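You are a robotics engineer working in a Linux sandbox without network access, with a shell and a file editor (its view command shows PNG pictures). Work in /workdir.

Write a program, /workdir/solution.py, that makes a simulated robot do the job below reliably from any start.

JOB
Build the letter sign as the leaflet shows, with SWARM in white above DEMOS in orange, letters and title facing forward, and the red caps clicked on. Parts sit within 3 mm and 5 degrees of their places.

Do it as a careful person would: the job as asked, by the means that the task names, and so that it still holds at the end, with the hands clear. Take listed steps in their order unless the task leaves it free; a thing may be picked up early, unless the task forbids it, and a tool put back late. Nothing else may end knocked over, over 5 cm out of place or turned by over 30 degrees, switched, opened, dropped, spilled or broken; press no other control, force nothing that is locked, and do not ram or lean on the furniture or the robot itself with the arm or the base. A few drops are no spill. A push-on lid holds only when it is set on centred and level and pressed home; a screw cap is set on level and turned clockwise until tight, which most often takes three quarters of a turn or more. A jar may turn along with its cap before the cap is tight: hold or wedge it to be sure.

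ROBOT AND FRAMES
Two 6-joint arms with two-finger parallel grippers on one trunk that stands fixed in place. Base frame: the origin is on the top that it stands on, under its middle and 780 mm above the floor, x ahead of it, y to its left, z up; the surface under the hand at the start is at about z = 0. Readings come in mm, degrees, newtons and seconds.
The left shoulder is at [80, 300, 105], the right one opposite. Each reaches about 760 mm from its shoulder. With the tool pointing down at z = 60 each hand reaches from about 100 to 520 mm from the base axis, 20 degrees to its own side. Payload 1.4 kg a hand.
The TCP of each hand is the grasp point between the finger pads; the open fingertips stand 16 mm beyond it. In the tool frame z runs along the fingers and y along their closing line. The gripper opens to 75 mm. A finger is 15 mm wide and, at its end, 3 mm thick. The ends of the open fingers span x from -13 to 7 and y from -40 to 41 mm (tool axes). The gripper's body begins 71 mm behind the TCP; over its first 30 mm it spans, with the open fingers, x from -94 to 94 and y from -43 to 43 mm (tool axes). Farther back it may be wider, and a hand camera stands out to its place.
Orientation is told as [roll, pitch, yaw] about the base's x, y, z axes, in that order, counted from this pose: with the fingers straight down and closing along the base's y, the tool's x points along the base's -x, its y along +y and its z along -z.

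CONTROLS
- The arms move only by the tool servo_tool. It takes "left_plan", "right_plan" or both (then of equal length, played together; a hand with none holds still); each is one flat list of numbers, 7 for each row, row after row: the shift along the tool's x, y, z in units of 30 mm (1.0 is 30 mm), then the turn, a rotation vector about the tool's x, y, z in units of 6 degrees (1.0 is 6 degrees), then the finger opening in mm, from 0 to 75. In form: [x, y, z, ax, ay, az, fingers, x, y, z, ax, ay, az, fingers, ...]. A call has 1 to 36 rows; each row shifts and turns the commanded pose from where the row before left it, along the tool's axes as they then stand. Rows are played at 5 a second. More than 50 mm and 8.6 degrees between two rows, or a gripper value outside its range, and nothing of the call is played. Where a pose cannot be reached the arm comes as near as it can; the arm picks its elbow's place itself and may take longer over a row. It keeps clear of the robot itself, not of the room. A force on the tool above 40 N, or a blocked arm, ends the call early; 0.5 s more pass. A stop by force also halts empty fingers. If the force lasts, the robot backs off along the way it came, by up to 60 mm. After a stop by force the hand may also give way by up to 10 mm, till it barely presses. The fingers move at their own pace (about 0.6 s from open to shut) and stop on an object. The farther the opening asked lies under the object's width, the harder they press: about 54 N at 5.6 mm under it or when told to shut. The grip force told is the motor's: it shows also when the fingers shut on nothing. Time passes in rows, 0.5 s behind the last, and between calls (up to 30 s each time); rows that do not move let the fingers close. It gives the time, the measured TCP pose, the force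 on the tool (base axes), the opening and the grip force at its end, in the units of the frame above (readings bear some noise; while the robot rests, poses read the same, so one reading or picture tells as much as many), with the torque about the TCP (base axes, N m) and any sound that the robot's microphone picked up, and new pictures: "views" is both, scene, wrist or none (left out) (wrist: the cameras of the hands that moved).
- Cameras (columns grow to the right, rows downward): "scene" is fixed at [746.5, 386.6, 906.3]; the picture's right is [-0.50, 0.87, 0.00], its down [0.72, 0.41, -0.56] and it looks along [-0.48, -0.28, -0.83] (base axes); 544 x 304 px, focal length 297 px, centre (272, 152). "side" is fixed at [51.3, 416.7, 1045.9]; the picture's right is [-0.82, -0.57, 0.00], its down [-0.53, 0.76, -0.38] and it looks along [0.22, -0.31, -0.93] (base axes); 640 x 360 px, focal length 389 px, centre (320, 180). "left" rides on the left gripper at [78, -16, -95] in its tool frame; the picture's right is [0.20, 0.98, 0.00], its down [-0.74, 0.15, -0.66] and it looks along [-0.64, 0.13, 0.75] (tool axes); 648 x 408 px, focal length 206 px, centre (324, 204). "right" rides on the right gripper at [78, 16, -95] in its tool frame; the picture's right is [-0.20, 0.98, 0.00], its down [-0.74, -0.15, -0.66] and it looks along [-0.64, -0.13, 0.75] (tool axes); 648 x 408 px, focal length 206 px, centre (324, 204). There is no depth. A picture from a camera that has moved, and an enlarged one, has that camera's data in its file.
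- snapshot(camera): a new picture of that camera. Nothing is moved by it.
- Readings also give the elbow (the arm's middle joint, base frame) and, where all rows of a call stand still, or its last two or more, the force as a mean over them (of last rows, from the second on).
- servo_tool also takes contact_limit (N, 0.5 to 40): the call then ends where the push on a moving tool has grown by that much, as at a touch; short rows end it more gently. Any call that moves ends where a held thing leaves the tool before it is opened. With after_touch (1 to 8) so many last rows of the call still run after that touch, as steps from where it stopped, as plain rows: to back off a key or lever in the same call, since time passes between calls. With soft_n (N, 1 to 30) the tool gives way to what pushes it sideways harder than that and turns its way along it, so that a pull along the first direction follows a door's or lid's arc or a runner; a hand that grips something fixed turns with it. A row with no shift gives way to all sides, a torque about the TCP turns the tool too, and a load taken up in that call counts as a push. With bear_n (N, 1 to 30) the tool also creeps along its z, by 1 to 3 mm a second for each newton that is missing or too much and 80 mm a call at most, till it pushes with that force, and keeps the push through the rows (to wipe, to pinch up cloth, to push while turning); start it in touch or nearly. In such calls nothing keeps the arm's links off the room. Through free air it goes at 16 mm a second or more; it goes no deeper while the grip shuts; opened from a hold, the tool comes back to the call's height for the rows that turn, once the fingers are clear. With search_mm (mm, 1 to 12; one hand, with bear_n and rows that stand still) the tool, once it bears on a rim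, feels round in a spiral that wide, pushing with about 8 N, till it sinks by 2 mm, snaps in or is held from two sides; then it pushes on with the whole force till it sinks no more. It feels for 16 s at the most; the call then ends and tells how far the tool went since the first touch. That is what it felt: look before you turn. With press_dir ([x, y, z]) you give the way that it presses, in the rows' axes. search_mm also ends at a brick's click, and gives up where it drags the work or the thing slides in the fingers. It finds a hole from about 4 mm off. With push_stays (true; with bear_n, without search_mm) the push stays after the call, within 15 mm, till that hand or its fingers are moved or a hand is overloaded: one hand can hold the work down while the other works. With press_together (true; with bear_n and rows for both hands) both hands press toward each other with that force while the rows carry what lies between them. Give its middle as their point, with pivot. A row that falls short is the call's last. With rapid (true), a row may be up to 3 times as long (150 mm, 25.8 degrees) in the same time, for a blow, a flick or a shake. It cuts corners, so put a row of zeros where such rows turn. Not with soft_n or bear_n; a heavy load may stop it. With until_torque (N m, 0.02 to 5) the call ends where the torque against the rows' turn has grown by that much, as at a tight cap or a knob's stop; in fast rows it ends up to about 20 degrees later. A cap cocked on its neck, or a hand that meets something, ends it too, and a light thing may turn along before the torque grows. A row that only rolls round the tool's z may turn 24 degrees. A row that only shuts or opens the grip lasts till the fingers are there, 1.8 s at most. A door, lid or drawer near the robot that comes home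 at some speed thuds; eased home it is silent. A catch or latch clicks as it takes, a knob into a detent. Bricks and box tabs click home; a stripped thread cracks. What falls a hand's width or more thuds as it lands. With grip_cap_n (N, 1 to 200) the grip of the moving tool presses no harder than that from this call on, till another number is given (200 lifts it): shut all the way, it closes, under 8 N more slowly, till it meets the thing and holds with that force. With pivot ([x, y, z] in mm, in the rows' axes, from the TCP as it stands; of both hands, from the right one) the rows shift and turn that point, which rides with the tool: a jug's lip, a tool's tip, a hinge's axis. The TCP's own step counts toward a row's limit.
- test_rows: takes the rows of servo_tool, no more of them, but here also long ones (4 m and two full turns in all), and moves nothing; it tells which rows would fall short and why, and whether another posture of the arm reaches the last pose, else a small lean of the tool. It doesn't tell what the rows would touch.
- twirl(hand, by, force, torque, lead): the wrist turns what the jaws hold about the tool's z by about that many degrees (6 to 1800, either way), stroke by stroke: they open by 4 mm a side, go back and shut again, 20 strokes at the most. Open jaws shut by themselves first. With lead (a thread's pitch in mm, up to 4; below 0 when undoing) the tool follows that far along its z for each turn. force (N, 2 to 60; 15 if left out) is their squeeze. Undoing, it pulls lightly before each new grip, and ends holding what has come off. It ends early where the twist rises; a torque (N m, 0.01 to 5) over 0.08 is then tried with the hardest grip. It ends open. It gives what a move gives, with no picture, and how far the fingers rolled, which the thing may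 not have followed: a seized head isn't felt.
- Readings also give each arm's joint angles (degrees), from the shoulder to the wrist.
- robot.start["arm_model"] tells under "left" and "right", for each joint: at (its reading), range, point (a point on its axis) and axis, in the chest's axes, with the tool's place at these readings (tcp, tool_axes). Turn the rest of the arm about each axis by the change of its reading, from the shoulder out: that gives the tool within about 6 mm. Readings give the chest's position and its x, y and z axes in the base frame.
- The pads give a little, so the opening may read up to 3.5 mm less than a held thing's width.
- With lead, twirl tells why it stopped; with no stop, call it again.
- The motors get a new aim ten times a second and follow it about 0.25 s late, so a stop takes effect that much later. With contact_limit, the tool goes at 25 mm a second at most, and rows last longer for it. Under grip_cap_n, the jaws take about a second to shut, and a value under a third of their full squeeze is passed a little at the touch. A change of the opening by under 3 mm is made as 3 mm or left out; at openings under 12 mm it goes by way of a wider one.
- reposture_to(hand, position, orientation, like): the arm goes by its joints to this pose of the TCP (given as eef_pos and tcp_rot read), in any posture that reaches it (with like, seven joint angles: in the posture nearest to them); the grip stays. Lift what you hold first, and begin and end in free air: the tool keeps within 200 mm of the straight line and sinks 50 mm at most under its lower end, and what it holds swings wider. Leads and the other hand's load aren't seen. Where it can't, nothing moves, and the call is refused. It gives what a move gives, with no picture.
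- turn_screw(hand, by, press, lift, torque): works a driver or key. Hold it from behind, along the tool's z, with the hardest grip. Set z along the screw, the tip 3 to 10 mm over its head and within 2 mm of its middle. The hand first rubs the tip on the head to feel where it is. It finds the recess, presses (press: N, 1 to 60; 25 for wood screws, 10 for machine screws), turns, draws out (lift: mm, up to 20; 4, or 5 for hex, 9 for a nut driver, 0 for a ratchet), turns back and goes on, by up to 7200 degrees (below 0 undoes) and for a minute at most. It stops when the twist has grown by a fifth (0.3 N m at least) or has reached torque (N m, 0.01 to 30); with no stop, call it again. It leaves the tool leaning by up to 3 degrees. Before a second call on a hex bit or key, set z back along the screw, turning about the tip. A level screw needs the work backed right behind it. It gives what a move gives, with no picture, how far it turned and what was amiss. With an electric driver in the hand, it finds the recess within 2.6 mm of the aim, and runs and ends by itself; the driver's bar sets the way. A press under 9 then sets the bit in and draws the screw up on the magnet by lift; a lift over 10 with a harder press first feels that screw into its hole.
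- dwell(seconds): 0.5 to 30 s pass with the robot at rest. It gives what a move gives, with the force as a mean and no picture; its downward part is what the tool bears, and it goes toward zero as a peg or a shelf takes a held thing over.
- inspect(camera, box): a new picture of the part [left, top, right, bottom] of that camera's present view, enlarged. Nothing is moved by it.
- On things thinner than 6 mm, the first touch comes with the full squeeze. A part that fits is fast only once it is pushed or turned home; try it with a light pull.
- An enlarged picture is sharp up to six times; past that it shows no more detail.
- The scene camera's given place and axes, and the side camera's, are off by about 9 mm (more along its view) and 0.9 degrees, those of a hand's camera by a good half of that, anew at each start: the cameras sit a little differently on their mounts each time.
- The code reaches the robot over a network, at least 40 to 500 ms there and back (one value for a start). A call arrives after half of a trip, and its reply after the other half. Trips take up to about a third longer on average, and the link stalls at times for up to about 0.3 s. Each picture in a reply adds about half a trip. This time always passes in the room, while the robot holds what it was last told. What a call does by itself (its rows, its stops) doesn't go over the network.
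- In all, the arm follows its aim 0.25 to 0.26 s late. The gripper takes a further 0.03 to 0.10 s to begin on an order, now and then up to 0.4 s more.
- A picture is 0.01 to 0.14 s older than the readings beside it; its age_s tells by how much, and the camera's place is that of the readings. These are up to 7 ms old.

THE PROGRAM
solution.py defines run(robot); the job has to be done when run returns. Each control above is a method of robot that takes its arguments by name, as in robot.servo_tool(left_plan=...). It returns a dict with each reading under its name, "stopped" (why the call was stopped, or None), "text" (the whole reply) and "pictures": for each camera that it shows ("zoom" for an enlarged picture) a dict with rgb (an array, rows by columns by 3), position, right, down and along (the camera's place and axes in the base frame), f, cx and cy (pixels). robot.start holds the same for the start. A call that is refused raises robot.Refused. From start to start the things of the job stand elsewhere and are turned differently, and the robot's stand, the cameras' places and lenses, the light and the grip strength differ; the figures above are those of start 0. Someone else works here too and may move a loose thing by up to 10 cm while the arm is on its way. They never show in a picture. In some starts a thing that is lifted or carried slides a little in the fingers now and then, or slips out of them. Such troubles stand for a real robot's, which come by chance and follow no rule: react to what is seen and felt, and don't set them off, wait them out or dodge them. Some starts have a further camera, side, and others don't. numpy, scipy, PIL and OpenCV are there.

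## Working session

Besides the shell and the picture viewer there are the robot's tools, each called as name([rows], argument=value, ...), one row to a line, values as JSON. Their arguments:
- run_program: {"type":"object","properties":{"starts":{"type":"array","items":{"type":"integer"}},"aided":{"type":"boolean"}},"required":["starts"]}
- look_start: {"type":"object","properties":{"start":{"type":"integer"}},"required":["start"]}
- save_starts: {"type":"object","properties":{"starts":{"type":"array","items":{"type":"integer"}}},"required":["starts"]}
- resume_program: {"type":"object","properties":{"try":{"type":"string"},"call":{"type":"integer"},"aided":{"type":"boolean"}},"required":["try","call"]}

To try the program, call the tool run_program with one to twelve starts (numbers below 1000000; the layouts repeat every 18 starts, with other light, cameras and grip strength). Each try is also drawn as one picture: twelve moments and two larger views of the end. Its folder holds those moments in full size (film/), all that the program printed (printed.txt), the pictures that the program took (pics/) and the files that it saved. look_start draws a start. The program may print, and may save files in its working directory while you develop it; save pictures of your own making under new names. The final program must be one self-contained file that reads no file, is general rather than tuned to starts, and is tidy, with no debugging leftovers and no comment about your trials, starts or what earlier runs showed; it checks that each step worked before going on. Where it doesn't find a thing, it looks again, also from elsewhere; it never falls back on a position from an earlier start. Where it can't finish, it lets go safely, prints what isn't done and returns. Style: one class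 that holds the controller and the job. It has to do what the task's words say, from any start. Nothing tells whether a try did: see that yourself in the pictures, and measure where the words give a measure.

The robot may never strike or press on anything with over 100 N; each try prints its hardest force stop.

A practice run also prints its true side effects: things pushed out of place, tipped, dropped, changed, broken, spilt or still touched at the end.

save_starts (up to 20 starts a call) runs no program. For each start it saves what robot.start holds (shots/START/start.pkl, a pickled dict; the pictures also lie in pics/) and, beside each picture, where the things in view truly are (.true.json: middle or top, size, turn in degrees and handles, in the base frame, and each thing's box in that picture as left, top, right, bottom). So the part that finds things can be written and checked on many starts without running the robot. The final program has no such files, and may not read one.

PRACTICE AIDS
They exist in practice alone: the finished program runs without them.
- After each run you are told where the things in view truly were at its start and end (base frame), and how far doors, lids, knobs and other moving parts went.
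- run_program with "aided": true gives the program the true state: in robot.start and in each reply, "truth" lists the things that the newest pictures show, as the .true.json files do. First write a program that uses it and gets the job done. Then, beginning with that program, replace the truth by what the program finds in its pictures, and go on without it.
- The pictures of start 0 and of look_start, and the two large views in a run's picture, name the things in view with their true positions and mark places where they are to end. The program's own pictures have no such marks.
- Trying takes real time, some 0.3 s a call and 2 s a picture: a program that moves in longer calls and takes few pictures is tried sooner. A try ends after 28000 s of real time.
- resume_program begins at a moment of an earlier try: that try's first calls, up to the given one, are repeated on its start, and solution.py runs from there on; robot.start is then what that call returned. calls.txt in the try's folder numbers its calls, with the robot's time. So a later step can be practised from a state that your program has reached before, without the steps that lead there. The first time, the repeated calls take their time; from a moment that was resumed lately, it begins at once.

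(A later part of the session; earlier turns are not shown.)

```bash
cd /workdir; cat src/p6*.py
```

```text
    # ------------------------------------------------------------ finding the parts

    def ground(self, places):
        """The height of the board or the table at these places."""
        if self.board is None:
            return np.full(np.shape(places)[:-1], BOARD_TOP)
        local = carry(inverse(self.pose(self.board)), np.asarray(places)[..., :2] @ np.eye(2, 3))
        return BOARD_TOP * (abs(local[..., :2]) < BOARD.shape.size[:2] / 2).all(-1)

    def on_edge(self, kind, pose):
        """Whether a part may lean on the board's edge: it reaches over the board, but its middle hardly does."""
        corners = carry(pose, kind.shape.corners + 3 * np.sign(kind.shape.corners - kind.shape.middle))
        support = carry(pose, kind.shape.middle)[:2] + circle(max(8, kind.shape.radius / 4))
        return kind not in (RAIL, BOARD) and self.ground(corners).max() > self.ground(support).min()

    def resting_doubt(self, kind, pose, across):
        reach = kind.shape.radius
        askew = max(rest[2, :3] @ pose[2, :3] for rest in kind.rests) < 0.99 and kind is not CAP
        height, tilt = (3, 250 / reach) if askew or self.on_edge(kind, pose) else (0.7, 40 / reach)
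        return spread(pose, across, height, tilt, across * 60 / max(reach, 25))

    def sliding_doubt(self, part, across):
        reach = max(part.kind.shape.radius, 25)
        return spread(self.pose(part), across, 0.2, 10 / reach, across * 60 / reach)

    def lay_down(self, part, pose, across):
        """Takes a part as lying loose here: exactly flat if it nearly is, away from the board's edge."""
        kind, doubt = part.kind, self.resting_doubt(part.kind, pose, across)
        middle = carry(pose, kind.shape.middle)
        for rest in kind.rests[:3]:
            level = pose @ inverse(rest)
            if tilt_of(level) < 3 and level[2, 3] < BOARD_TOP + 5 and not self.on_edge(kind, pose):
                pose = shift(*middle[:2], 0 if kind is BOARD else self.ground(middle)) @ turn(2, yaw_of(level)) @ rest
                doubt = spread(pose, across, 0.1, 4 / kind.shape.radius, across * 60 / max(kind.shape.radius, 25))
                break
        self.settle(part, None, pose, doubt)

    def crowded(self, points, margin=0):
        """Which points lie in a known part."""
        return clearances(points.reshape(-1, 1, 3), self.part_boxes()).min(1, initial=FAR).reshape(points.shape[:-1]) < margin

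    def candidates(self, kind, tiles, rests, count):
        """The likeliest poses of a kind of part, from a coarse search. tiles: (place, its views)."""
        step = min(15, np.degrees(6 / np.linalg.norm(kind.shape.size[:2] / 2)))
        poses = np.concatenate([turn(2, np.arange(0, 360 / (1 if i else len(kind.alike)), step)) @ rest
                                for i, rest in enumerate(kind.rests[:rests])])
        found, kept = [], []
        for place, views in tiles:
            there = shift(*place, 0 if kind is BOARD else self.ground(place)) @ poses
            scores = sum(worth * votes(view, kind, there) for view, worth in views)
            scores /= sum(worth for _, worth in views) + 0.3
            found += [(scores[i].max(), shift(*TILE_PLACES[scores[i].argmax()]) @ there[i])
                      for i in np.argsort(-scores.max(1))[:3]]
        for _, pose in sorted(found, key=lambda entry: -entry[0]):
            marks = carry(pose @ np.array(kind.alike), kind.shape.middle + np.diag(kind.shape.size) / 2)
            if (all(abs(marks - other).max((1, 2)).min() > 12 for other, _ in kept)
                    and self.crowded(carry(pose, kind.shape.core[:50])).mean() < 0.15):
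                kept.append((marks[0], pose))
            if len(kept) == count:
                break
        return [pose for _, pose in kept]

    def seek(self, views, wanted, places, rests, least):
        """Finds what it can of the wanted parts, which are of one colour, in the tiles at these places."""
        big, others, tiles = wanted[0].shape.radius > 100, self.bodies([self.board]), []
        probes = places[:, None] @ np.eye(2, 3) + lattice([-10, 0, 10], [-10, 0, 10], [12, 20, 36])
        coloured = mean_map(views, probes, wanted[0].colour) * ~self.crowded(probes, 3)
        for place in places[(coloured.max(1) > 0.5) | (wanted[0] is BOARD)]:
            tiles.append((place, best_views(views, np.r_[place, 25] + lattice(*[[-20, 20]] * 3), 7 if big else 4)))
        tiles = [tile for tile in tiles if tile[1]]
        finds = [self.appraise(views, kind, pose, others)
                 for kind in {kind.name: kind for kind in wanted}.values()
                 for pose in self.candidates(kind, tiles, rests, 3 + 2 * wanted.count(kind) + 2 * rests)]
        return self.adopt(finds, wanted, least)

    def rummage(self, views, kind, places):
        """Seeks a part that may lie any way round, on other parts or leaning on them, where its colour fills some room."""
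        others, radius, finds = self.bodies([self.board]), kind.shape.radius, []
        cells = places[:, None] @ np.eye(2, 3) + lattice(*[[-11, -4, 4, 11]] * 2, np.arange(8, 140, 7))
        cells = cells[mean_map(views, cells, kind.colour) > 0.25]
        cells, count, coloured = cells[~self.crowded(cells, 2)], 0.7, 0
        for view in views if len(cells) else ():
            shown = in_sight(view, cells, others)
            spots = pixels(view, carry(inverse(view.pose), cells))
            count, coloured = count + shown, coloured + shown * likeness(sample(view.image, spots[:, None])[:, 0], kind.colour)
        cells = cells[coloured / count > 0.5] if len(cells) else cells
        for _ in range(4):
            if not len(cells):
                break
            peak = cells[cKDTree(cells).query_ball_point(cells, radius * 0.6, return_length=True).argmax()]
            near = np.linalg.norm(cells - peak, axis=1) < radius
            middle, cells = cells[near].mean(0), cells[~near]
            chosen = best_views(views, middle + lattice(*[[-0.4, 0, 0.4]] * 3) * radius, 5, others)
            poses = np.tile(shift(*middle), (5000, 1, 1))
            poses[:, :3, :3], poses[:, 2, 3] = Rotation.random(5000, CHANCE).as_matrix(), CHANCE.normal(middle[2], 4, 5000)
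            for keep in (60, 30, 14) if chosen else ():
                scores = np.vstack([sum(worth * votes(view, kind, batch @ shift(*-kind.shape.middle)) for view, worth in chosen)
                                    for batch in np.array_split(poses, 8)])
                best = np.argsort(-scores.max(1))[:keep]
                leaders = np.array([shift(*TILE_PLACES[scores[i].argmax()]) @ poses[i] for i in best])
                poses = np.array([pose @ from_twist(twist) for pose in leaders
                                  for twist in CHANCE.normal(size=(20, 6)) * [2, 2, 2, 0.1, 0.1, 0.1]])
            finds += [judge([view for view, _ in chosen], kind, pose @ shift(*-kind.shape.middle), doubts(2.5, 5), others)
                      for pose in leaders] if chosen else []
        return self.adopt(finds, [kind], 0.25)

    def adopt(self, finds, wanted, least):
        """Takes the best of these finds as the wanted parts, still to be confirmed."""
        wanted, found = list(wanted), []
        for find in sorted(finds, key=lambda find: -find.score):
            free = find.kind is BOARD or self.crowded(carry(find.pose, find.kind.shape.core[:50])).mean() < 0.1
            if find.score > least and find.kind in wanted and free:
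                wanted.remove(find.kind)
                found.append(self.add_frame(None, find.pose, 0, kind=find.kind, sure=False))
                self.parts.append(found[-1])
                self.lay_down(found[-1], find.pose, 2)
        return found

    def appraise(self, views, kind, pose, others):
        chosen = [view for view, _ in best_views(views, carry(pose, kind.shape.core[:30]), 5, others)]
        return judge(chosen, kind, pose, self.resting_doubt(kind, pose, 3), others)

    def identify(self, part, views, least):
        """Settles which of the parts that look alike this is and which way round it lies, or drops it."""
        others, pose = self.bodies([part, self.board]), self.pose(part)
        views = [view for view, _ in best_views(views, carry(pose, part.kind.shape.core[:30]), 6, others)]
        kinds = [kind for kind in LETTERS if kind.colour == part.kind.colour] if part.kind in LETTERS else [part.kind]
        poses = pose @ part.kind.twins
        if part.kind is CAP:
            poses = self.cap_poses(pose)
        best = max((judge(views, kind, twin, self.resting_doubt(kind, twin, 1.5), others)
                    for kind in kinds for twin in poses if kind is CAP or twin[2, 2] > -0.7), key=lambda find: find.merit)
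        if best.score < least and best.merit < 40:
            self.lose(part)
        else:
            part.kind, part.sure = best.kind, True
            self.lay_down(part, best.pose, 1)

    def cap_poses(self, pose):
        """All the ways that a cap can rest at about this place."""
        middle = carry(pose, CAP.shape.middle)
        there = shift(*middle[:2], self.ground(middle))
        return [pose, there, there @ CAP.rests[2], *(there @ turn(2, np.arange(0, 360, 30)) @ CAP.rests[1])]

    def missing(self, colour):
        wanted = [kind for kind in KIT if kind.colour == colour]
        for part in self.parts:
            if part.kind in wanted:
                wanted.remove(part.kind)
        return wanted

    def tiles(self, margin, step=TILE):
        """Places on the board and up to this margin beside it or in front of it."""
        places = lattice(np.arange(110, 560, step), np.arange(-700, 900, step))
        across, back, _ = carry(inverse(self.site), places @ np.eye(2, 3)).T
        length, depth, _ = BOARD.shape.size / 2
        return places[(abs(across) < length + margin) & (back < depth) & (back > -depth - 4 * margin)]

    def survey(self):
        """Looks the table over, calibrates the arms and finds the parts."""
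        views, self.parts, self.board, self.floor = [], [], None, HIGH_FLOOR
        for arm in self.arms:
            arm.gains = 1
            if arm.command is None:
                self.rejoin(arm, arm.joints - [0, 22, 0, 0, 0, 0])
        for arm, inward in zip(self.arms, (-1, 1)):
            for joints in ([12, -8, 0, -14, 15, 0], [35, 0, -8, -12, 0, -40]):
                self.travel(arm, np.array(joints) * [inward, 1, 1, 1, inward, inward])
                views.append(self.look(arm))
        grid = ground_grid(10) + [0, 0, 15]
        self.site[1, 3] = np.average(grid[..., 1], weights=mean_map(views, grid, "blue") ** 2 + 1e-6)
        self.half_width = 590
        points = np.pad(self.tiles(25, 50), ((0, 0), (0, 1)), constant_values=25) + [25, 0, 0]
        for arm in self.arms[::-1]:
            views += self.tour([arm], points, None, 7, 0.25)
            own = [view for view in views if view.arm is arm]
            arm.lens.mount, arm.gains = find_mount(own), white_balance(own)
            for view in own:
                view.mount, view.image = arm.lens.mount, view.image * arm.gains
                mask_hand(view)
        self.find_large_parts(views)
        self.find_small_parts(views)
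        self.floor = 0
        self.confirm([part for part in self.parts if not part.sure])
        self.lost = [(kind, None) for colour in COLOURS for kind in self.missing(colour)] + self.lost

    def find_large_parts(self, views):
        self.align_views(views)
        places = lattice(np.arange(120, 510, TILE), np.arange(-450, 660, TILE))
        rails = self.seek(views, [RAIL] * 2, places, 1, 0.2)
        if not rails:
            raise RuntimeError("the rails are not in sight")
        doubt = self.doubt.copy()
        self.calibrate(views, 1)
        self.doubt = doubt
        for view in views:
            self.revisit(view)
        middle = np.mean([self.pose(rail)[:2, 3] for rail in rails], 0)
        self.board, = self.seek(views, [BOARD], places[(abs(places - middle + [85, 0]) < [50, 80]).all(1)], 1, 0.1)
        self.seats[0].part, = self.seek(views, [BASE], places[(abs(places - middle + [140, 0]) < [150, 170]).all(1)], 1, 0.1)
        self.refine(views, 1)
        for part in (*rails, self.seats[0].part):
            self.identify(part, views, 0.1)
        self.refine(views, 1)
        self.board.sure, pose = True, self.pose(self.board)
        self.site = pose @ HALF_TURNS[int(pose[0, 1] < 0)]

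    def find_small_parts(self, views):
        for rests, least, margin in ((1, 0.42, 0), (1, 0.32, 25), (3, 0.25, 25)):
            for colour in ("orange", "red", "white", "grey"):
                if self.missing(colour):
                    self.seek(views, self.missing(colour), self.tiles(margin), rests, least)
        self.calibrate(views, 1)

    def refine(self, views, rounds):
        self.calibrate(views, rounds)
        for view in views:
            self.study(view, self.parts)

    def close_ups(self, parts):
        """Takes up to three enlarged pictures of each of these parts."""
        poses = np.array([self.pose(part) for part in parts])
        middles = np.array([carry(pose, part.kind.shape.middle) for part, pose in zip(parts, poses)])
        faces = np.array([pose[:3, part.kind.face] for part, pose in zip(parts, poses)])
        albums = [[] for _ in parts]
        for view in self.tour(self.arms, middles, faces, len(parts) + 2, 0.75):
            self.study(view, self.parts)
            for part, album, gain in zip(parts, albums, view.gains):
                if gain > 0.04 and len(album) < 3:
                    album.append(self.look(view.arm, carry(self.pose(part), part.kind.shape.corners)))
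                    self.study(album[-1], self.parts)
        return albums

    def confirm(self, parts):
        for part, album in zip(parts, self.close_ups(parts)):
            self.identify(part, album, 0.3)

    def sweep(self, places, count):
        """Views of the table at these places, from above all that may stand there."""
        points, views = np.pad(places[::len(places) // 100 + 1], ((0, 0), (0, 1)), constant_values=25), []
        self.floor = HIGH_FLOOR
        for view in self.tour(self.arms, points, None, count, 0.25):
            self.study(view, self.parts)
            views.append(view)
        self.floor = 0
        return views

    def find_sign(self):
        """Finds the base anew, with all that is on it."""
        base, group = self.seats[0].part, [seat.part for seat in self.seats if seat.part]
        before, places = self.pose(base), self.tiles(80)
        places = places[np.linalg.norm(places - before[:2, 3], axis=1) < 140]
        self.parts = [part for part in self.parts if part not in group]
        try:
            views = self.sweep(places, 6)
            found = self.seek(views, [BASE], places, 1, 0.12)
        finally:
            self.parts = [part for part in self.parts if part.kind is not BASE] + group
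        if not found:
            raise RuntimeError("the sign is not in sight")
        self.lay_down(base, max(self.pose(found[0]) @ BASE.twins, key=lambda pose: pose[:3, 0] @ before[:3, 0]), 3)
        for view in views * 2:
            self.study(view, self.parts)
        base.sure = True

    def search(self, kind, near=None):
        """Looks for a missing part, first round the place where it was lost, then all over the table."""
        views, count_before = [], self.missing(kind.colour).count(kind)
        for reach, count, margin in ((140, 4, 60), (280, 5, 60), (None, 12, 25), (None, 12, 80))[2 * (near is None):]:
            places = self.tiles(margin)
            if reach:
                places = places[np.linalg.norm(places - near[:2], axis=1) < reach]
            if not len(places):
                continue
            views += self.sweep(places, count)
            for rests, least in ((1, 0.4), (5, 0.25), (None, None))[:2 if kind is RAIL else 3]:
                found = self.seek(views, self.missing(kind.colour), places, rests, least) if rests else self.rummage(views, kind, places)
                if found:
                    lost = list(self.lost)
                    self.confirm(found)
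                    self.lost = lost
                if self.missing(kind.colour).count(kind) < count_before:
                    return
        raise RuntimeError(f"no {kind.name} is in sight")

    def loose(self, kind=None):
        return [part for part in self.parts if part.parent is None and (part.kind is kind if kind else part.kind not in (BOARD, BASE))]

    def lose(self, part):
        self.lost.append((part.kind, self.pose(part)[:3, 3]))
        self.parts.remove(part)

    # ------------------------------------------------------------ looking

    def look(self, arm, points=None):
        """A view from a hand's camera; with points, an enlarged one that holds them."""
        self.note(self.reply)
        whole = np.array(arm.lens.mask.shape[::-1])
        corner, size = 0 * whole, whole
        if points is not None:
            local = carry(inverse(self.pose(arm.tool) @ arm.lens.mount), points)
            spots = pixels(arm.lens, local)
            share = max((np.ptp(spots, axis=0) / whole).max() * 1.25, arm.lens.focus / local[:, 2].mean() / 3.2)
            size = whole * np.clip(share, 0.2, 1)
            corner = ((spots.min(0) + spots.max(0) - size) / 2).clip(0, whole - size)
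        picture = self.robot.inspect(camera=arm.side, box=[int(edge) for edge in (*corner, *corner + size)])["pictures"]["zoom"]
        view = open_view(picture, arm=arm, joints=arm.joints, mount=arm.lens.mount, opening=self.reply[arm.side + "_opening"])
        view.image *= arm.gains
        mask_hand(view)
        self.revisit(view)
        return view

    def tour(self, arms, points, faces, count, fade):
        """Yields views that show these points well and from ever new sides. fade: how far one view meets a point's need."""
        arms = [arm for arm in arms if not arm.holds]
        need, each = np.ones((len(points), 6)), np.arange(len(points))
        cameras = {arm: self.tools_at(arm, arm.vantages) @ arm.lens.mount for arm in arms}
        worths = {arm: view_worth(arm.lens, cameras[arm], points, faces) for arm in arms}
        for _ in range(count):
            self.note(self.reply)
            offers = []
            for arm, (worth, sides) in worths.items():
                ease = np.exp(-abs(arm.vantages - arm.joints).max(1) / 300) * (1 if arm is self.busy else 0.6)
                for _ in range(4):
                    best = np.argsort(-(worth * need[each, sides]).sum(1) * ease)[:40]
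                    hands = carry(self.tools_at(arm, arm.vantages[best]), skin_at(WIDE_OPEN))
                    room = np.minimum(clearances(hands, self.obstacles(arm)).min(1), hands[..., 2].min(1) - self.floor)
                    worth[best] *= room[:, None] > 25
                    rays = unit(cameras[arm][best, None, :3, 3] - points)[:, :, None] * np.arange(40, 130, 20)[:, None]
                    open_lines = clearances((points[:, None] + rays).reshape(-1, 5, 3), self.part_boxes()).min(1, initial=FAR) > 3
                    worth[best] *= open_lines.reshape(len(best), -1)
                    gains = worth[best] * need[each, sides[best]]
                    offers += [(gain.sum() * ease[i], arm, i, gain) for i, gain in zip(best, gains)]
            _, arm, chosen, gains = max(offers, key=lambda offer: offer[0])
            if gains.max() < 0.08:
                return
            worth, sides = (table[chosen, :, None] for table in worths[arm])
            need *= (1 - fade * worth) * (1 - 0.75 * worth * np.cos((np.arange(6) - sides) * np.pi / 3).clip(0) ** 2)
            worth[:] = 0
            arm.opening = WIDE_OPEN
            self.travel(arm, arm.vantages[chosen])
            view = self.look(arm)
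            view.gains = gains
            yield view
```

```bash
cd /workdir; cat src/p7*.py src/p8*.py
```

```text
    # ------------------------------------------------------------ room to move in

    def tools_at(self, arm, joints):
        """Where the tool truly is at these readings."""
        pose = self.pose(arm.links[0].parent)
        for i, (link, before, axis) in enumerate(zip(arm.links, (np.eye(4), *LINKS), JOINT_AXES)):
            pose = pose @ before @ turn(axis, joints[..., i]) @ link.error
        return pose @ (arm.flange.step @ arm.flange.error @ arm.tool.error)

    def joints_for(self, arm, tools, rounds=4):
        """The readings at which the tool truly has these poses; NaN where they are out of reach."""
        joints = backward(arm.side, tools)
        for _ in range(rounds):
            joints = backward(arm.side, forward(arm.side, joints) @ inverse(self.tools_at(arm, joints)) @ tools)
        return joints

    def part_boxes(self, without=()):
        return [(pose @ place, half) for shape, pose in self.bodies([self.board, *without]) for place, half in shape.boxes]

    def obstacles(self, arm, without=(), ground=True):
        """The boxes that a hand keeps clear of. The other arm counts as parked."""
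        behind = self.site @ shift(0, BOARD.shape.size[1] / 2 + 10) @ turn(0, 60)
        boxes = [(behind @ shift(0, 250, -100), (900, 250, 100)), (shift(0, 0, 500), (68, 48, 500))]
        for sign, side in zip((1, -1), SIDES):
            boxes += [(self.site @ shift(sign * (self.half_width + 100)), (100, 900, 900)),
                      (shift(*SHOULDER[side][:2]), (70, 105, 14)), (shift(*SHOULDER[side][:2]), (45, 45, 150))]
        other = self.arms[arm is self.arms[0]]
        frames = joint_frames(other.side, parked(other.side))
        boxes += [(frames[-1] @ shift(0, 0, -110), (95, 62, 127)), (frames[2] @ shift(122, 0, 30), (160, 45, 65))]
        if ground:
            boxes += [(shift(z=-100), (2000, 2000, 100)), (self.site @ shift(z=3), BOARD.shape.size / 2)]
        return boxes + self.part_boxes([arm.holds, *without, *self.ignored])

    def cloud(self, arm):
        """Points on a hand and on what it holds, in the tool's frame."""
        if not arm.holds:
            return skin_at(arm.opening)
        points = arm.holds.kind.shape.points
        return np.vstack([skin_at(arm.width), carry(arm.holds.step @ arm.holds.error, points[::len(points) // 160 + 1])])

    def way_out(self, arm, tool, away, least=0):
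        """How far the hand has to go from this pose, in this direction, to be in the clear."""
        distances = np.arange(least, least + 100, 4.0)
        tools = np.array([shift(*away * distance) @ tool for distance in distances])
        room = clearances(carry(tools, self.cloud(arm)), self.obstacles(arm)).min(1).clip(None, 13)
        reached = np.minimum.accumulate(joint_room(self.joints_for(arm, tools))) > 1.5
        return distances[np.argmax(np.where(reached, room, -np.inf))]

    # ------------------------------------------------------------ moving

    def servo(self, arm, rows, **options):
        self.note(self.robot.servo_tool(**{arm.side + "_plan": np.ravel(rows).tolist()}, **options))
        self.snapped |= any(sound in str(self.reply.get("heard")) for sound in ("snap", "click"))
        stopped = self.reply["stopped"]
        if stopped or options:
            self.rejoin(arm, arm.joints)
        if arm.holds and self.reply[arm.side + "_opening"] < arm.width - 6:
            part, arm.holds = arm.holds, None
            self.lose(part)
            raise RuntimeError(f"the {part.kind.name} slipped out of the fingers")
        if stopped and not options:
            raise RuntimeError(stopped)

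    def play(self, arm, way):
        """Commands these postures, one a row."""
        rows, way = [], np.clip(way, LOWEST + 0.3, HIGHEST - 0.3)
        for pose in shift(*arm.lead) @ forward(arm.side, way):
            for step in between(arm.aim, pose, int(row_share(arm.aim, pose, 48, 8.3)) + 1):
                twist, arm.aim = to_twist(inverse(arm.aim) @ step), step
                rows.append([*twist[:3] / 30, *twist[3:] / DEGREE / 6, arm.opening])
        arm.command = way[-1]
        for first in range(0, len(rows), 36):
            self.servo(arm, rows[first:first + 36])

    def rejoin(self, arm, joints):
        """Goes to a posture by its absolute pose, after which the command is known exactly."""
        tool = forward(arm.side, joints)
        self.note(self.robot.reposture_to(
            hand=arm.side, position=tool[:3, 3].tolist(), like=list(self.reply[arm.side + "_joint angles"]),
            orientation=Rotation.from_matrix((tool @ DOWN)[:3, :3]).as_euler("xyz", degrees=True).tolist()))
        arm.command, arm.aim, arm.lead = joints, tool, np.zeros(3)

    def force(self, arm):
        return np.linalg.norm(self.reply[arm.side + "_force"])

    def yielding(self, arm, newtons, point=(0, 0, 0)):
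        """How far the joints give way to an upward force at a point of the tool."""
        force = self.pose(arm.tool)[2, :3] * newtons
        return tool_jacobian(arm.side, arm.joints).T @ np.r_[force, np.cross(point, force)] / STIFFNESS

    def sag(self, arm):
        """How much the command has to be ahead for the weight of a held part."""
        if not arm.holds:
            return np.zeros(6)
        return self.yielding(arm, arm.holds.kind.weight, carry(arm.holds.step @ arm.holds.error, arm.holds.kind.shape.middle))

    def follow(self, arm, way, directions):
        """Goes along these postures, with each joint's command ahead by its dead band.
        What the arm still lacks at the end, in free air, goes into the next commands."""
        self.play(arm, way + self.sag(arm) + arm.bias + directions * dead_band(way[-1]))
        surplus = (way[-1] - arm.joints) * (abs(np.atleast_2d(directions)[-1]) > 0.9)
        lack = (forward(arm.side, way[-1]) - forward(arm.side, arm.joints))[:3, 3]
        if self.force(arm) < 4.5 and abs(surplus).max() < 2.5:
            arm.bias = (arm.bias + 0.07 * surplus.clip(-0.6, 0.6)).clip(-0.4, 0.4)
            arm.lead = (arm.lead + 0.15 * lack + 0.4 * (lack - lack.clip(-1.8, 1.8)) * [1, 1, lack[2] > 0]).clip(-10, 10)

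    def glide(self, arm, tool, step=7):
        """Goes straight to a pose."""
        start = self.pose(arm.tool)
        way = self.joints_for(arm, between(start, tool, int(row_share(start, tool, step, step / 4)) + 1))
        if not joint_room(way).min() > 0:
            raise RuntimeError("the pose is out of reach")
        move = way[-1] - arm.joints
        self.follow(arm, way[[*range(len(way)), -1]], np.sign(move) * ramp(abs(move), 0.02, 0.12))

    def arch(self, arm, goal):
        """A way to a posture that keeps clear of everything, and high where it can."""
        ends, cloud, boxes = np.array([arm.joints, goal]), self.cloud(arm), self.obstacles(arm)
        share = np.linspace(0, 1, 50)[:, None]
        blend = np.hstack([(1 - share) ** 3, 3 * share * (1 - share) ** 2, 3 * share ** 2 * (1 - share), share ** 3])
        lifts = sorted(itertools.product((0, 10, 22, 40), repeat=2), key=sum)
        best, least = None, np.inf
        for i, lift in enumerate(lifts + lifts[4:] * 4):
            bends = ends - np.outer(lift, [0, 1, 0, 0, 0, 0]) + (i >= len(lifts)) * CHANCE.normal(size=(2, 6)) * [8, 5, 12, 12, 10, 30]
            way = blend @ np.array([ends[0], *bends.clip(LOWEST + 2, HIGHEST - 2), ends[1]])
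            clouds = carry(self.tools_at(arm, way), cloud)
            gone = np.r_[0, np.cumsum(np.linalg.norm(np.diff(clouds, axis=0), axis=2).max(1))]
            lack = 0
            height = clouds[..., 2].min(1)
            for room, wanted, weight in ((clearances(clouds, boxes).min(1), 24, 1), (height, 70, 0.1), (height - self.floor, 24, 0.5)):
                asked = np.minimum(room[0] + 0.2 * gone, room[-1] + 0.2 * (gone[-1] - gone)).clip(None, wanted + 2) - 2
                lack += weight * (asked - room).max().clip(0)
            if lack < least:
                best, least = way, lack
            if lack <= i / 20:
                break
        if least > 16:
            raise RuntimeError("no clear way was found")
        return best

    def travel(self, arm, goal):
        """Goes to a posture through free air. The other arm is parked first."""
        self.note(self.reply)
        if arm is not self.busy:
            self.travel(self.busy, parked(self.busy.side))
            self.busy = arm
        way = self.arch(arm, goal)
        tools = forward(arm.side, way)
        speed = (30, 7) if arm.holds else (42, 7.8)
        rows = np.r_[0, np.cumsum([row_share(*pair, *speed) + 1e-6 for pair in zip(tools, tools[1:])])]
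        steps = np.cumsum([0.3, 0.7, *[1] * max(0, int(rows[-1]) - 1), 0.7, 0.3, 0])
        way = np.array([np.interp(steps / steps[-1] * rows[-1], rows, angles) for angles in way.T]).T
        directions = np.tanh(np.diff(way[:-1], axis=0, prepend=[arm.joints]) / 0.05)
        self.follow(arm, way, directions[[*range(len(directions)), -1]])
        arm.links_at = read_joints(self.reply, arm.side) - PLAY * directions[-1]
        self.note(self.reply)
        shortfall = row_share(forward(arm.side, arm.joints), tools[-1], 8, 2.5)
        if shortfall > 1:
            self.rejoin(arm, arm.joints)
        if shortfall > 2:
            raise RuntimeError("the arm fell short of its goal")

    def relax(self, arm):
        """Commands the posture that the arm has, so that it presses on nothing."""
        self.play(arm, [arm.joints + self.sag(arm) + arm.bias])

    def set_fingers(self, arm, opening):
        """Opens or shuts the fingers with the arm slack, and tells their opening."""
        self.relax(arm)
        arm.opening = min(opening, WIDE_OPEN)
        self.play(arm, [arm.command] * 2)
        return self.reply[arm.side + "_opening"]

    def withdraw(self, arm, least=0):
        """Lifts what the hand holds, or draws the empty fingers back."""
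        tool = self.pose(arm.tool)
        away = UP if arm.holds else -tool[:3, 2]
        distance = self.way_out(arm, tool, away, least)
        if distance:
            self.glide(arm, shift(*away * distance) @ tool, 10)

    # ------------------------------------------------------------ choosing grasps

    def goal(self, seat):
        """A seat's pose in the room. A rail on the risers follows their pins."""
        pose = (self.pose(seat.on.part) if seat.on.part else self.goal(seat.on)) @ seat.pose
        if seat.pins and all(pin.part for pin in seat.pins):
            left, right = (carry(inverse(pose) @ self.pose(pin.part), [0, 0, 95]) for pin in seat.pins)
            pose = pose @ shift(*(left + right)[:2] / 2) @ turn(2, (right - left)[1] / (2 * PIN_X) / DEGREE)
        return pose

    def grasp_costs(self, arm, part, poses, grasps, seat=None):
        """The cost of each grasp on a part at each of these poses; infinite where the hand can't be there."""
        tools = poses[:, None] @ grasps.poses
        lean = 180 - tilt_of(tools)
        steepest = 62 if seat is None else 19 if seat.kind is CAP else 32
        costs = np.where(lean < steepest, grasps.costs + 3 * (lean / steepest) ** 2, np.inf)
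        at = np.nonzero(lean < steepest)
        room = joint_room(self.joints_for(arm, tools[at], 1))
        for above in (shift(z=seat.depth + 14 if seat else 20) @ tools[at], tools[at] @ shift(z=-30)):
            room = np.minimum(room, joint_room(self.joints_for(arm, above, 1)))
        costs[at] += np.where(room > 2.5, 3 * ramp(room, 12, 2.5) ** 2, np.inf)
        boxes, left = self.obstacles(arm, [part]), np.argwhere(np.isfinite(costs))
        for first in range(0, len(left), 2000):
            at = tuple(left[first:first + 2000].T)
            skins = skin_at(grasps.widths[at[1]] + 2 * (RELEASE_GAP if seat else FINGER_GAP))
            gaps = clearances(carry(tools[at], skins), boxes)
            costs[at] += np.where(gaps.min(1) > 1, 4 * (ramp(gaps, 9, 1) ** 2).sum(1), np.inf)
        for culprit, tool in self.mishaps:
            if culprit is arm:
                costs += 4 * (np.linalg.norm(tools[..., :3, 3] - tool[:3, 3], axis=-1) < 40) * ramp(
                    (tools[..., :3, :3] * tool[:3, :3]).sum((-1, -2)), 2.6, 3)
        return costs

    def free_spots(self, part):
        """Open, level places to put a part down: some that both arms reach, and some for each arm alone."""
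        spots = self.tiles(30, 15) @ np.eye(2, 3)
        spots[:, 2] = self.ground(spots)
        rim = spots[:, None] + circle(min(2 * part.kind.shape.radius, 110) + 12) @ np.eye(2, 3)
        spots = spots[np.ptp(self.ground(rim), axis=1) == 0]
        discs = spots[:, None] + np.vstack([circle(size)[::2] for size in (30, 70, 120, 170)]) @ np.eye(2, 3) + 10 * UP
        gaps = clearances(discs.reshape(-1, 1, 3), self.obstacles(self.busy, [part], False)).min(1).reshape(len(spots), -1)
        merit = gaps.clip(0).mean(1) - 100 * (gaps[:, :24].min(1) < 5)
        reach = np.array([np.linalg.norm((spots - SHOULDER[side])[:, :2], axis=1) for side in SIDES])
        chosen = []
        for strain in [(reach.max(0) - 380).clip(0)] * 4 + list((abs(reach - 330) - 50).clip(0)):
            chosen.append(spots[np.argmax(merit - strain / 8)])
            merit -= 100 * (np.linalg.norm(spots - chosen[-1], axis=1) < 50)
        return chosen

    def stages(self, part):
        """Poses in which a part can be put down on the way, and slightly tilted ones from which it drops into these."""
        kind, upright = part.kind, tilt_of(self.pose(part)) < 30
        rests = [kind.rests[0]]
        if not upright:
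            rests.append(max(kind.rests, key=lambda rest: rest[2, :3] @ self.pose(part)[2, :3]))
        if rests[-1][2, 2] < -0.5:
            rests.append(kind.rests[1])
        level = np.array([shift(*spot) @ yaw @ rest for spot in self.free_spots(part) for rest in rests
                          for yaw in turn(2, np.arange(0, 360, 15 if upright else 30))])
        points = kind.shape.points[::len(kind.shape.points) // 100 + 1]
        level = level[clearances(carry(level, points), self.obstacles(self.busy, [part], False)).min(1) > 10]
        poses = level @ turn(0, [0] if upright else [0, -12, 12])[:, None]
        lowest = carry(poses, kind.shape.points)[..., 2].min(-1)
        poses[..., 2, 3] += lowest[0] - lowest
        return poses

    def places(self, part, detours):
        """Where a part may be let go, with the cost still to come from there, and each arm's least cost of each grasp.
        A part whose turn has not come may only be put down."""
        kind, places = part.kind, []
        seat = next(seat for seat in self.seats if seat.kind is kind and not seat.part)
        for (height, tilt, cost), alike in itertools.product(seat.releases, kind.alike):
            local = shift(z=height) @ turn(0, tilt) @ alike
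            places.append(Record(seat=seat, local=local, pose=self.goal(seat) @ local, cost=cost))
        poses, ahead = np.array([place.pose for place in places]), np.array([[place.cost] for place in places])
        onward = np.array([(self.grasp_costs(arm, part, poses, kind.grasps, seat) + ahead).min(0) for arm in self.arms])
        roundabout = np.full_like(onward, np.inf)
        if seat is not self.seat:
            places, onward = [], onward.clip(None, 20)
        poses = self.stages(part) if detours else np.zeros(0)
        if poses.size:
            costs = np.array([self.grasp_costs(arm, part, poses.reshape(-1, 4, 4), kind.grasps) for arm in self.arms])
            costs = costs.reshape(2, *poses.shape[:2], -1)
            for _ in range(3):
                ahead = DETOUR + (costs[:, 0] + onward[:, None]).min((0, 2)) + (np.arange(len(poses)) > 0)[:, None]
                roundabout = (costs + ahead[..., None]).min((1, 2))
                onward = np.minimum(onward, roundabout)
            places += [Record(seat=None, pose=poses[at], rest=poses[0, at[1]], cost=min(cost, 100))
                       for at, cost in np.ndenumerate(ahead)]
        return places, onward if seat is self.seat else roundabout

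    def choose_grasp(self, parts):
        """The one of these parts, the arm and the grasp that lead to the part's seat at the least cost."""
        offers = []
        for detours in (False, True):
            for part in parts:
                kind, onward = part.kind, self.places(part, detours)[1]
                for arm, ahead in zip(self.arms, onward):
                    costs = self.grasp_costs(arm, part, self.pose(part) @ kind.alike, kind.grasps) + ahead
                    alike, grasp = np.unravel_index(costs.argmin(), costs.shape)
                    offers.append(Record(cost=costs.min(), part=part, arm=arm, width=kind.grasps.widths[grasp],
                                         pose=kind.alike[alike] @ kind.grasps.poses[grasp]))
            best = min(offers, key=lambda offer: offer.cost)
            if best.cost < DETOUR + 3:
                break
        return best

    def hindrances(self, parts, cost):
        """The loose parts that make it much harder to bring one of these parts to its seat."""
        spots = np.array([self.goal(self.seat), *map(self.pose, parts)])[:, :3, 3]
        near = [part for part in self.loose() if part not in parts
                and np.linalg.norm(spots - self.pose(part)[:3, 3], axis=1).min() < 110 + part.kind.shape.radius]
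        self.ignored, found = near, []
        least = self.choose_grasp(parts).cost
        for part in near if least < cost - DETOUR else ():
            self.ignored = [other for other in near if other is not part]
            if self.choose_grasp(parts).cost > least + 2.5:
                found.append(part)
        self.ignored = []
        return found

    def next_grasp(self):
        """The grasp on a part for the present seat, or on one that has to make way for it."""
        parts = self.loose(self.seat.kind)
        grasp = self.choose_grasp(parts)
        if grasp.cost > 9 and (hindrances := self.hindrances(parts, grasp.cost)):
            clearing = self.choose_grasp(hindrances)
            grasp = clearing if np.isfinite(clearing.cost) else grasp
        if np.isinf(grasp.cost):
            for part in parts:
                part.sure = False
            raise RuntimeError(f"no grasp on the {self.seat.kind.name} leads to its seat")
        return grasp

    def has_slid(self, part):
        """Whether a held part has slid too far for its camera, which sees it edge-on, to place it by."""
        corners = part.kind.shape.corners
        return part.kind not in (RAIL, RISER) and np.linalg.norm(carry(part.error, corners) - corners, axis=1).max() > 6

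    def choose_place(self, arm):
        """Where the hand best lets go of what it holds."""
        grasp = Record(poses=inverse(arm.holds.step @ arm.holds.error)[None], widths=np.array([arm.width]), costs=np.zeros(1))
        offers = [(np.inf, None)]
        for detours in (False, True):
            places = self.places(arm.holds, detours)[0]
            for group in ([place for place in places if place.seat], [place for place in places if not place.seat]):
                if group and not (group[0].seat and self.has_slid(arm.holds)):
                    costs = self.grasp_costs(arm, arm.holds, np.array([place.pose for place in group]), grasp, group[0].seat)
                    offers += [(cost + place.cost, place) for cost, place in zip(costs[:, 0], group)]
            cost, place = min(offers, key=lambda offer: offer[0])
            if cost < DETOUR + 3:
                break
        if place is None:
            raise RuntimeError(f"there is no place to put the {arm.holds.kind.name}")
        return place
```

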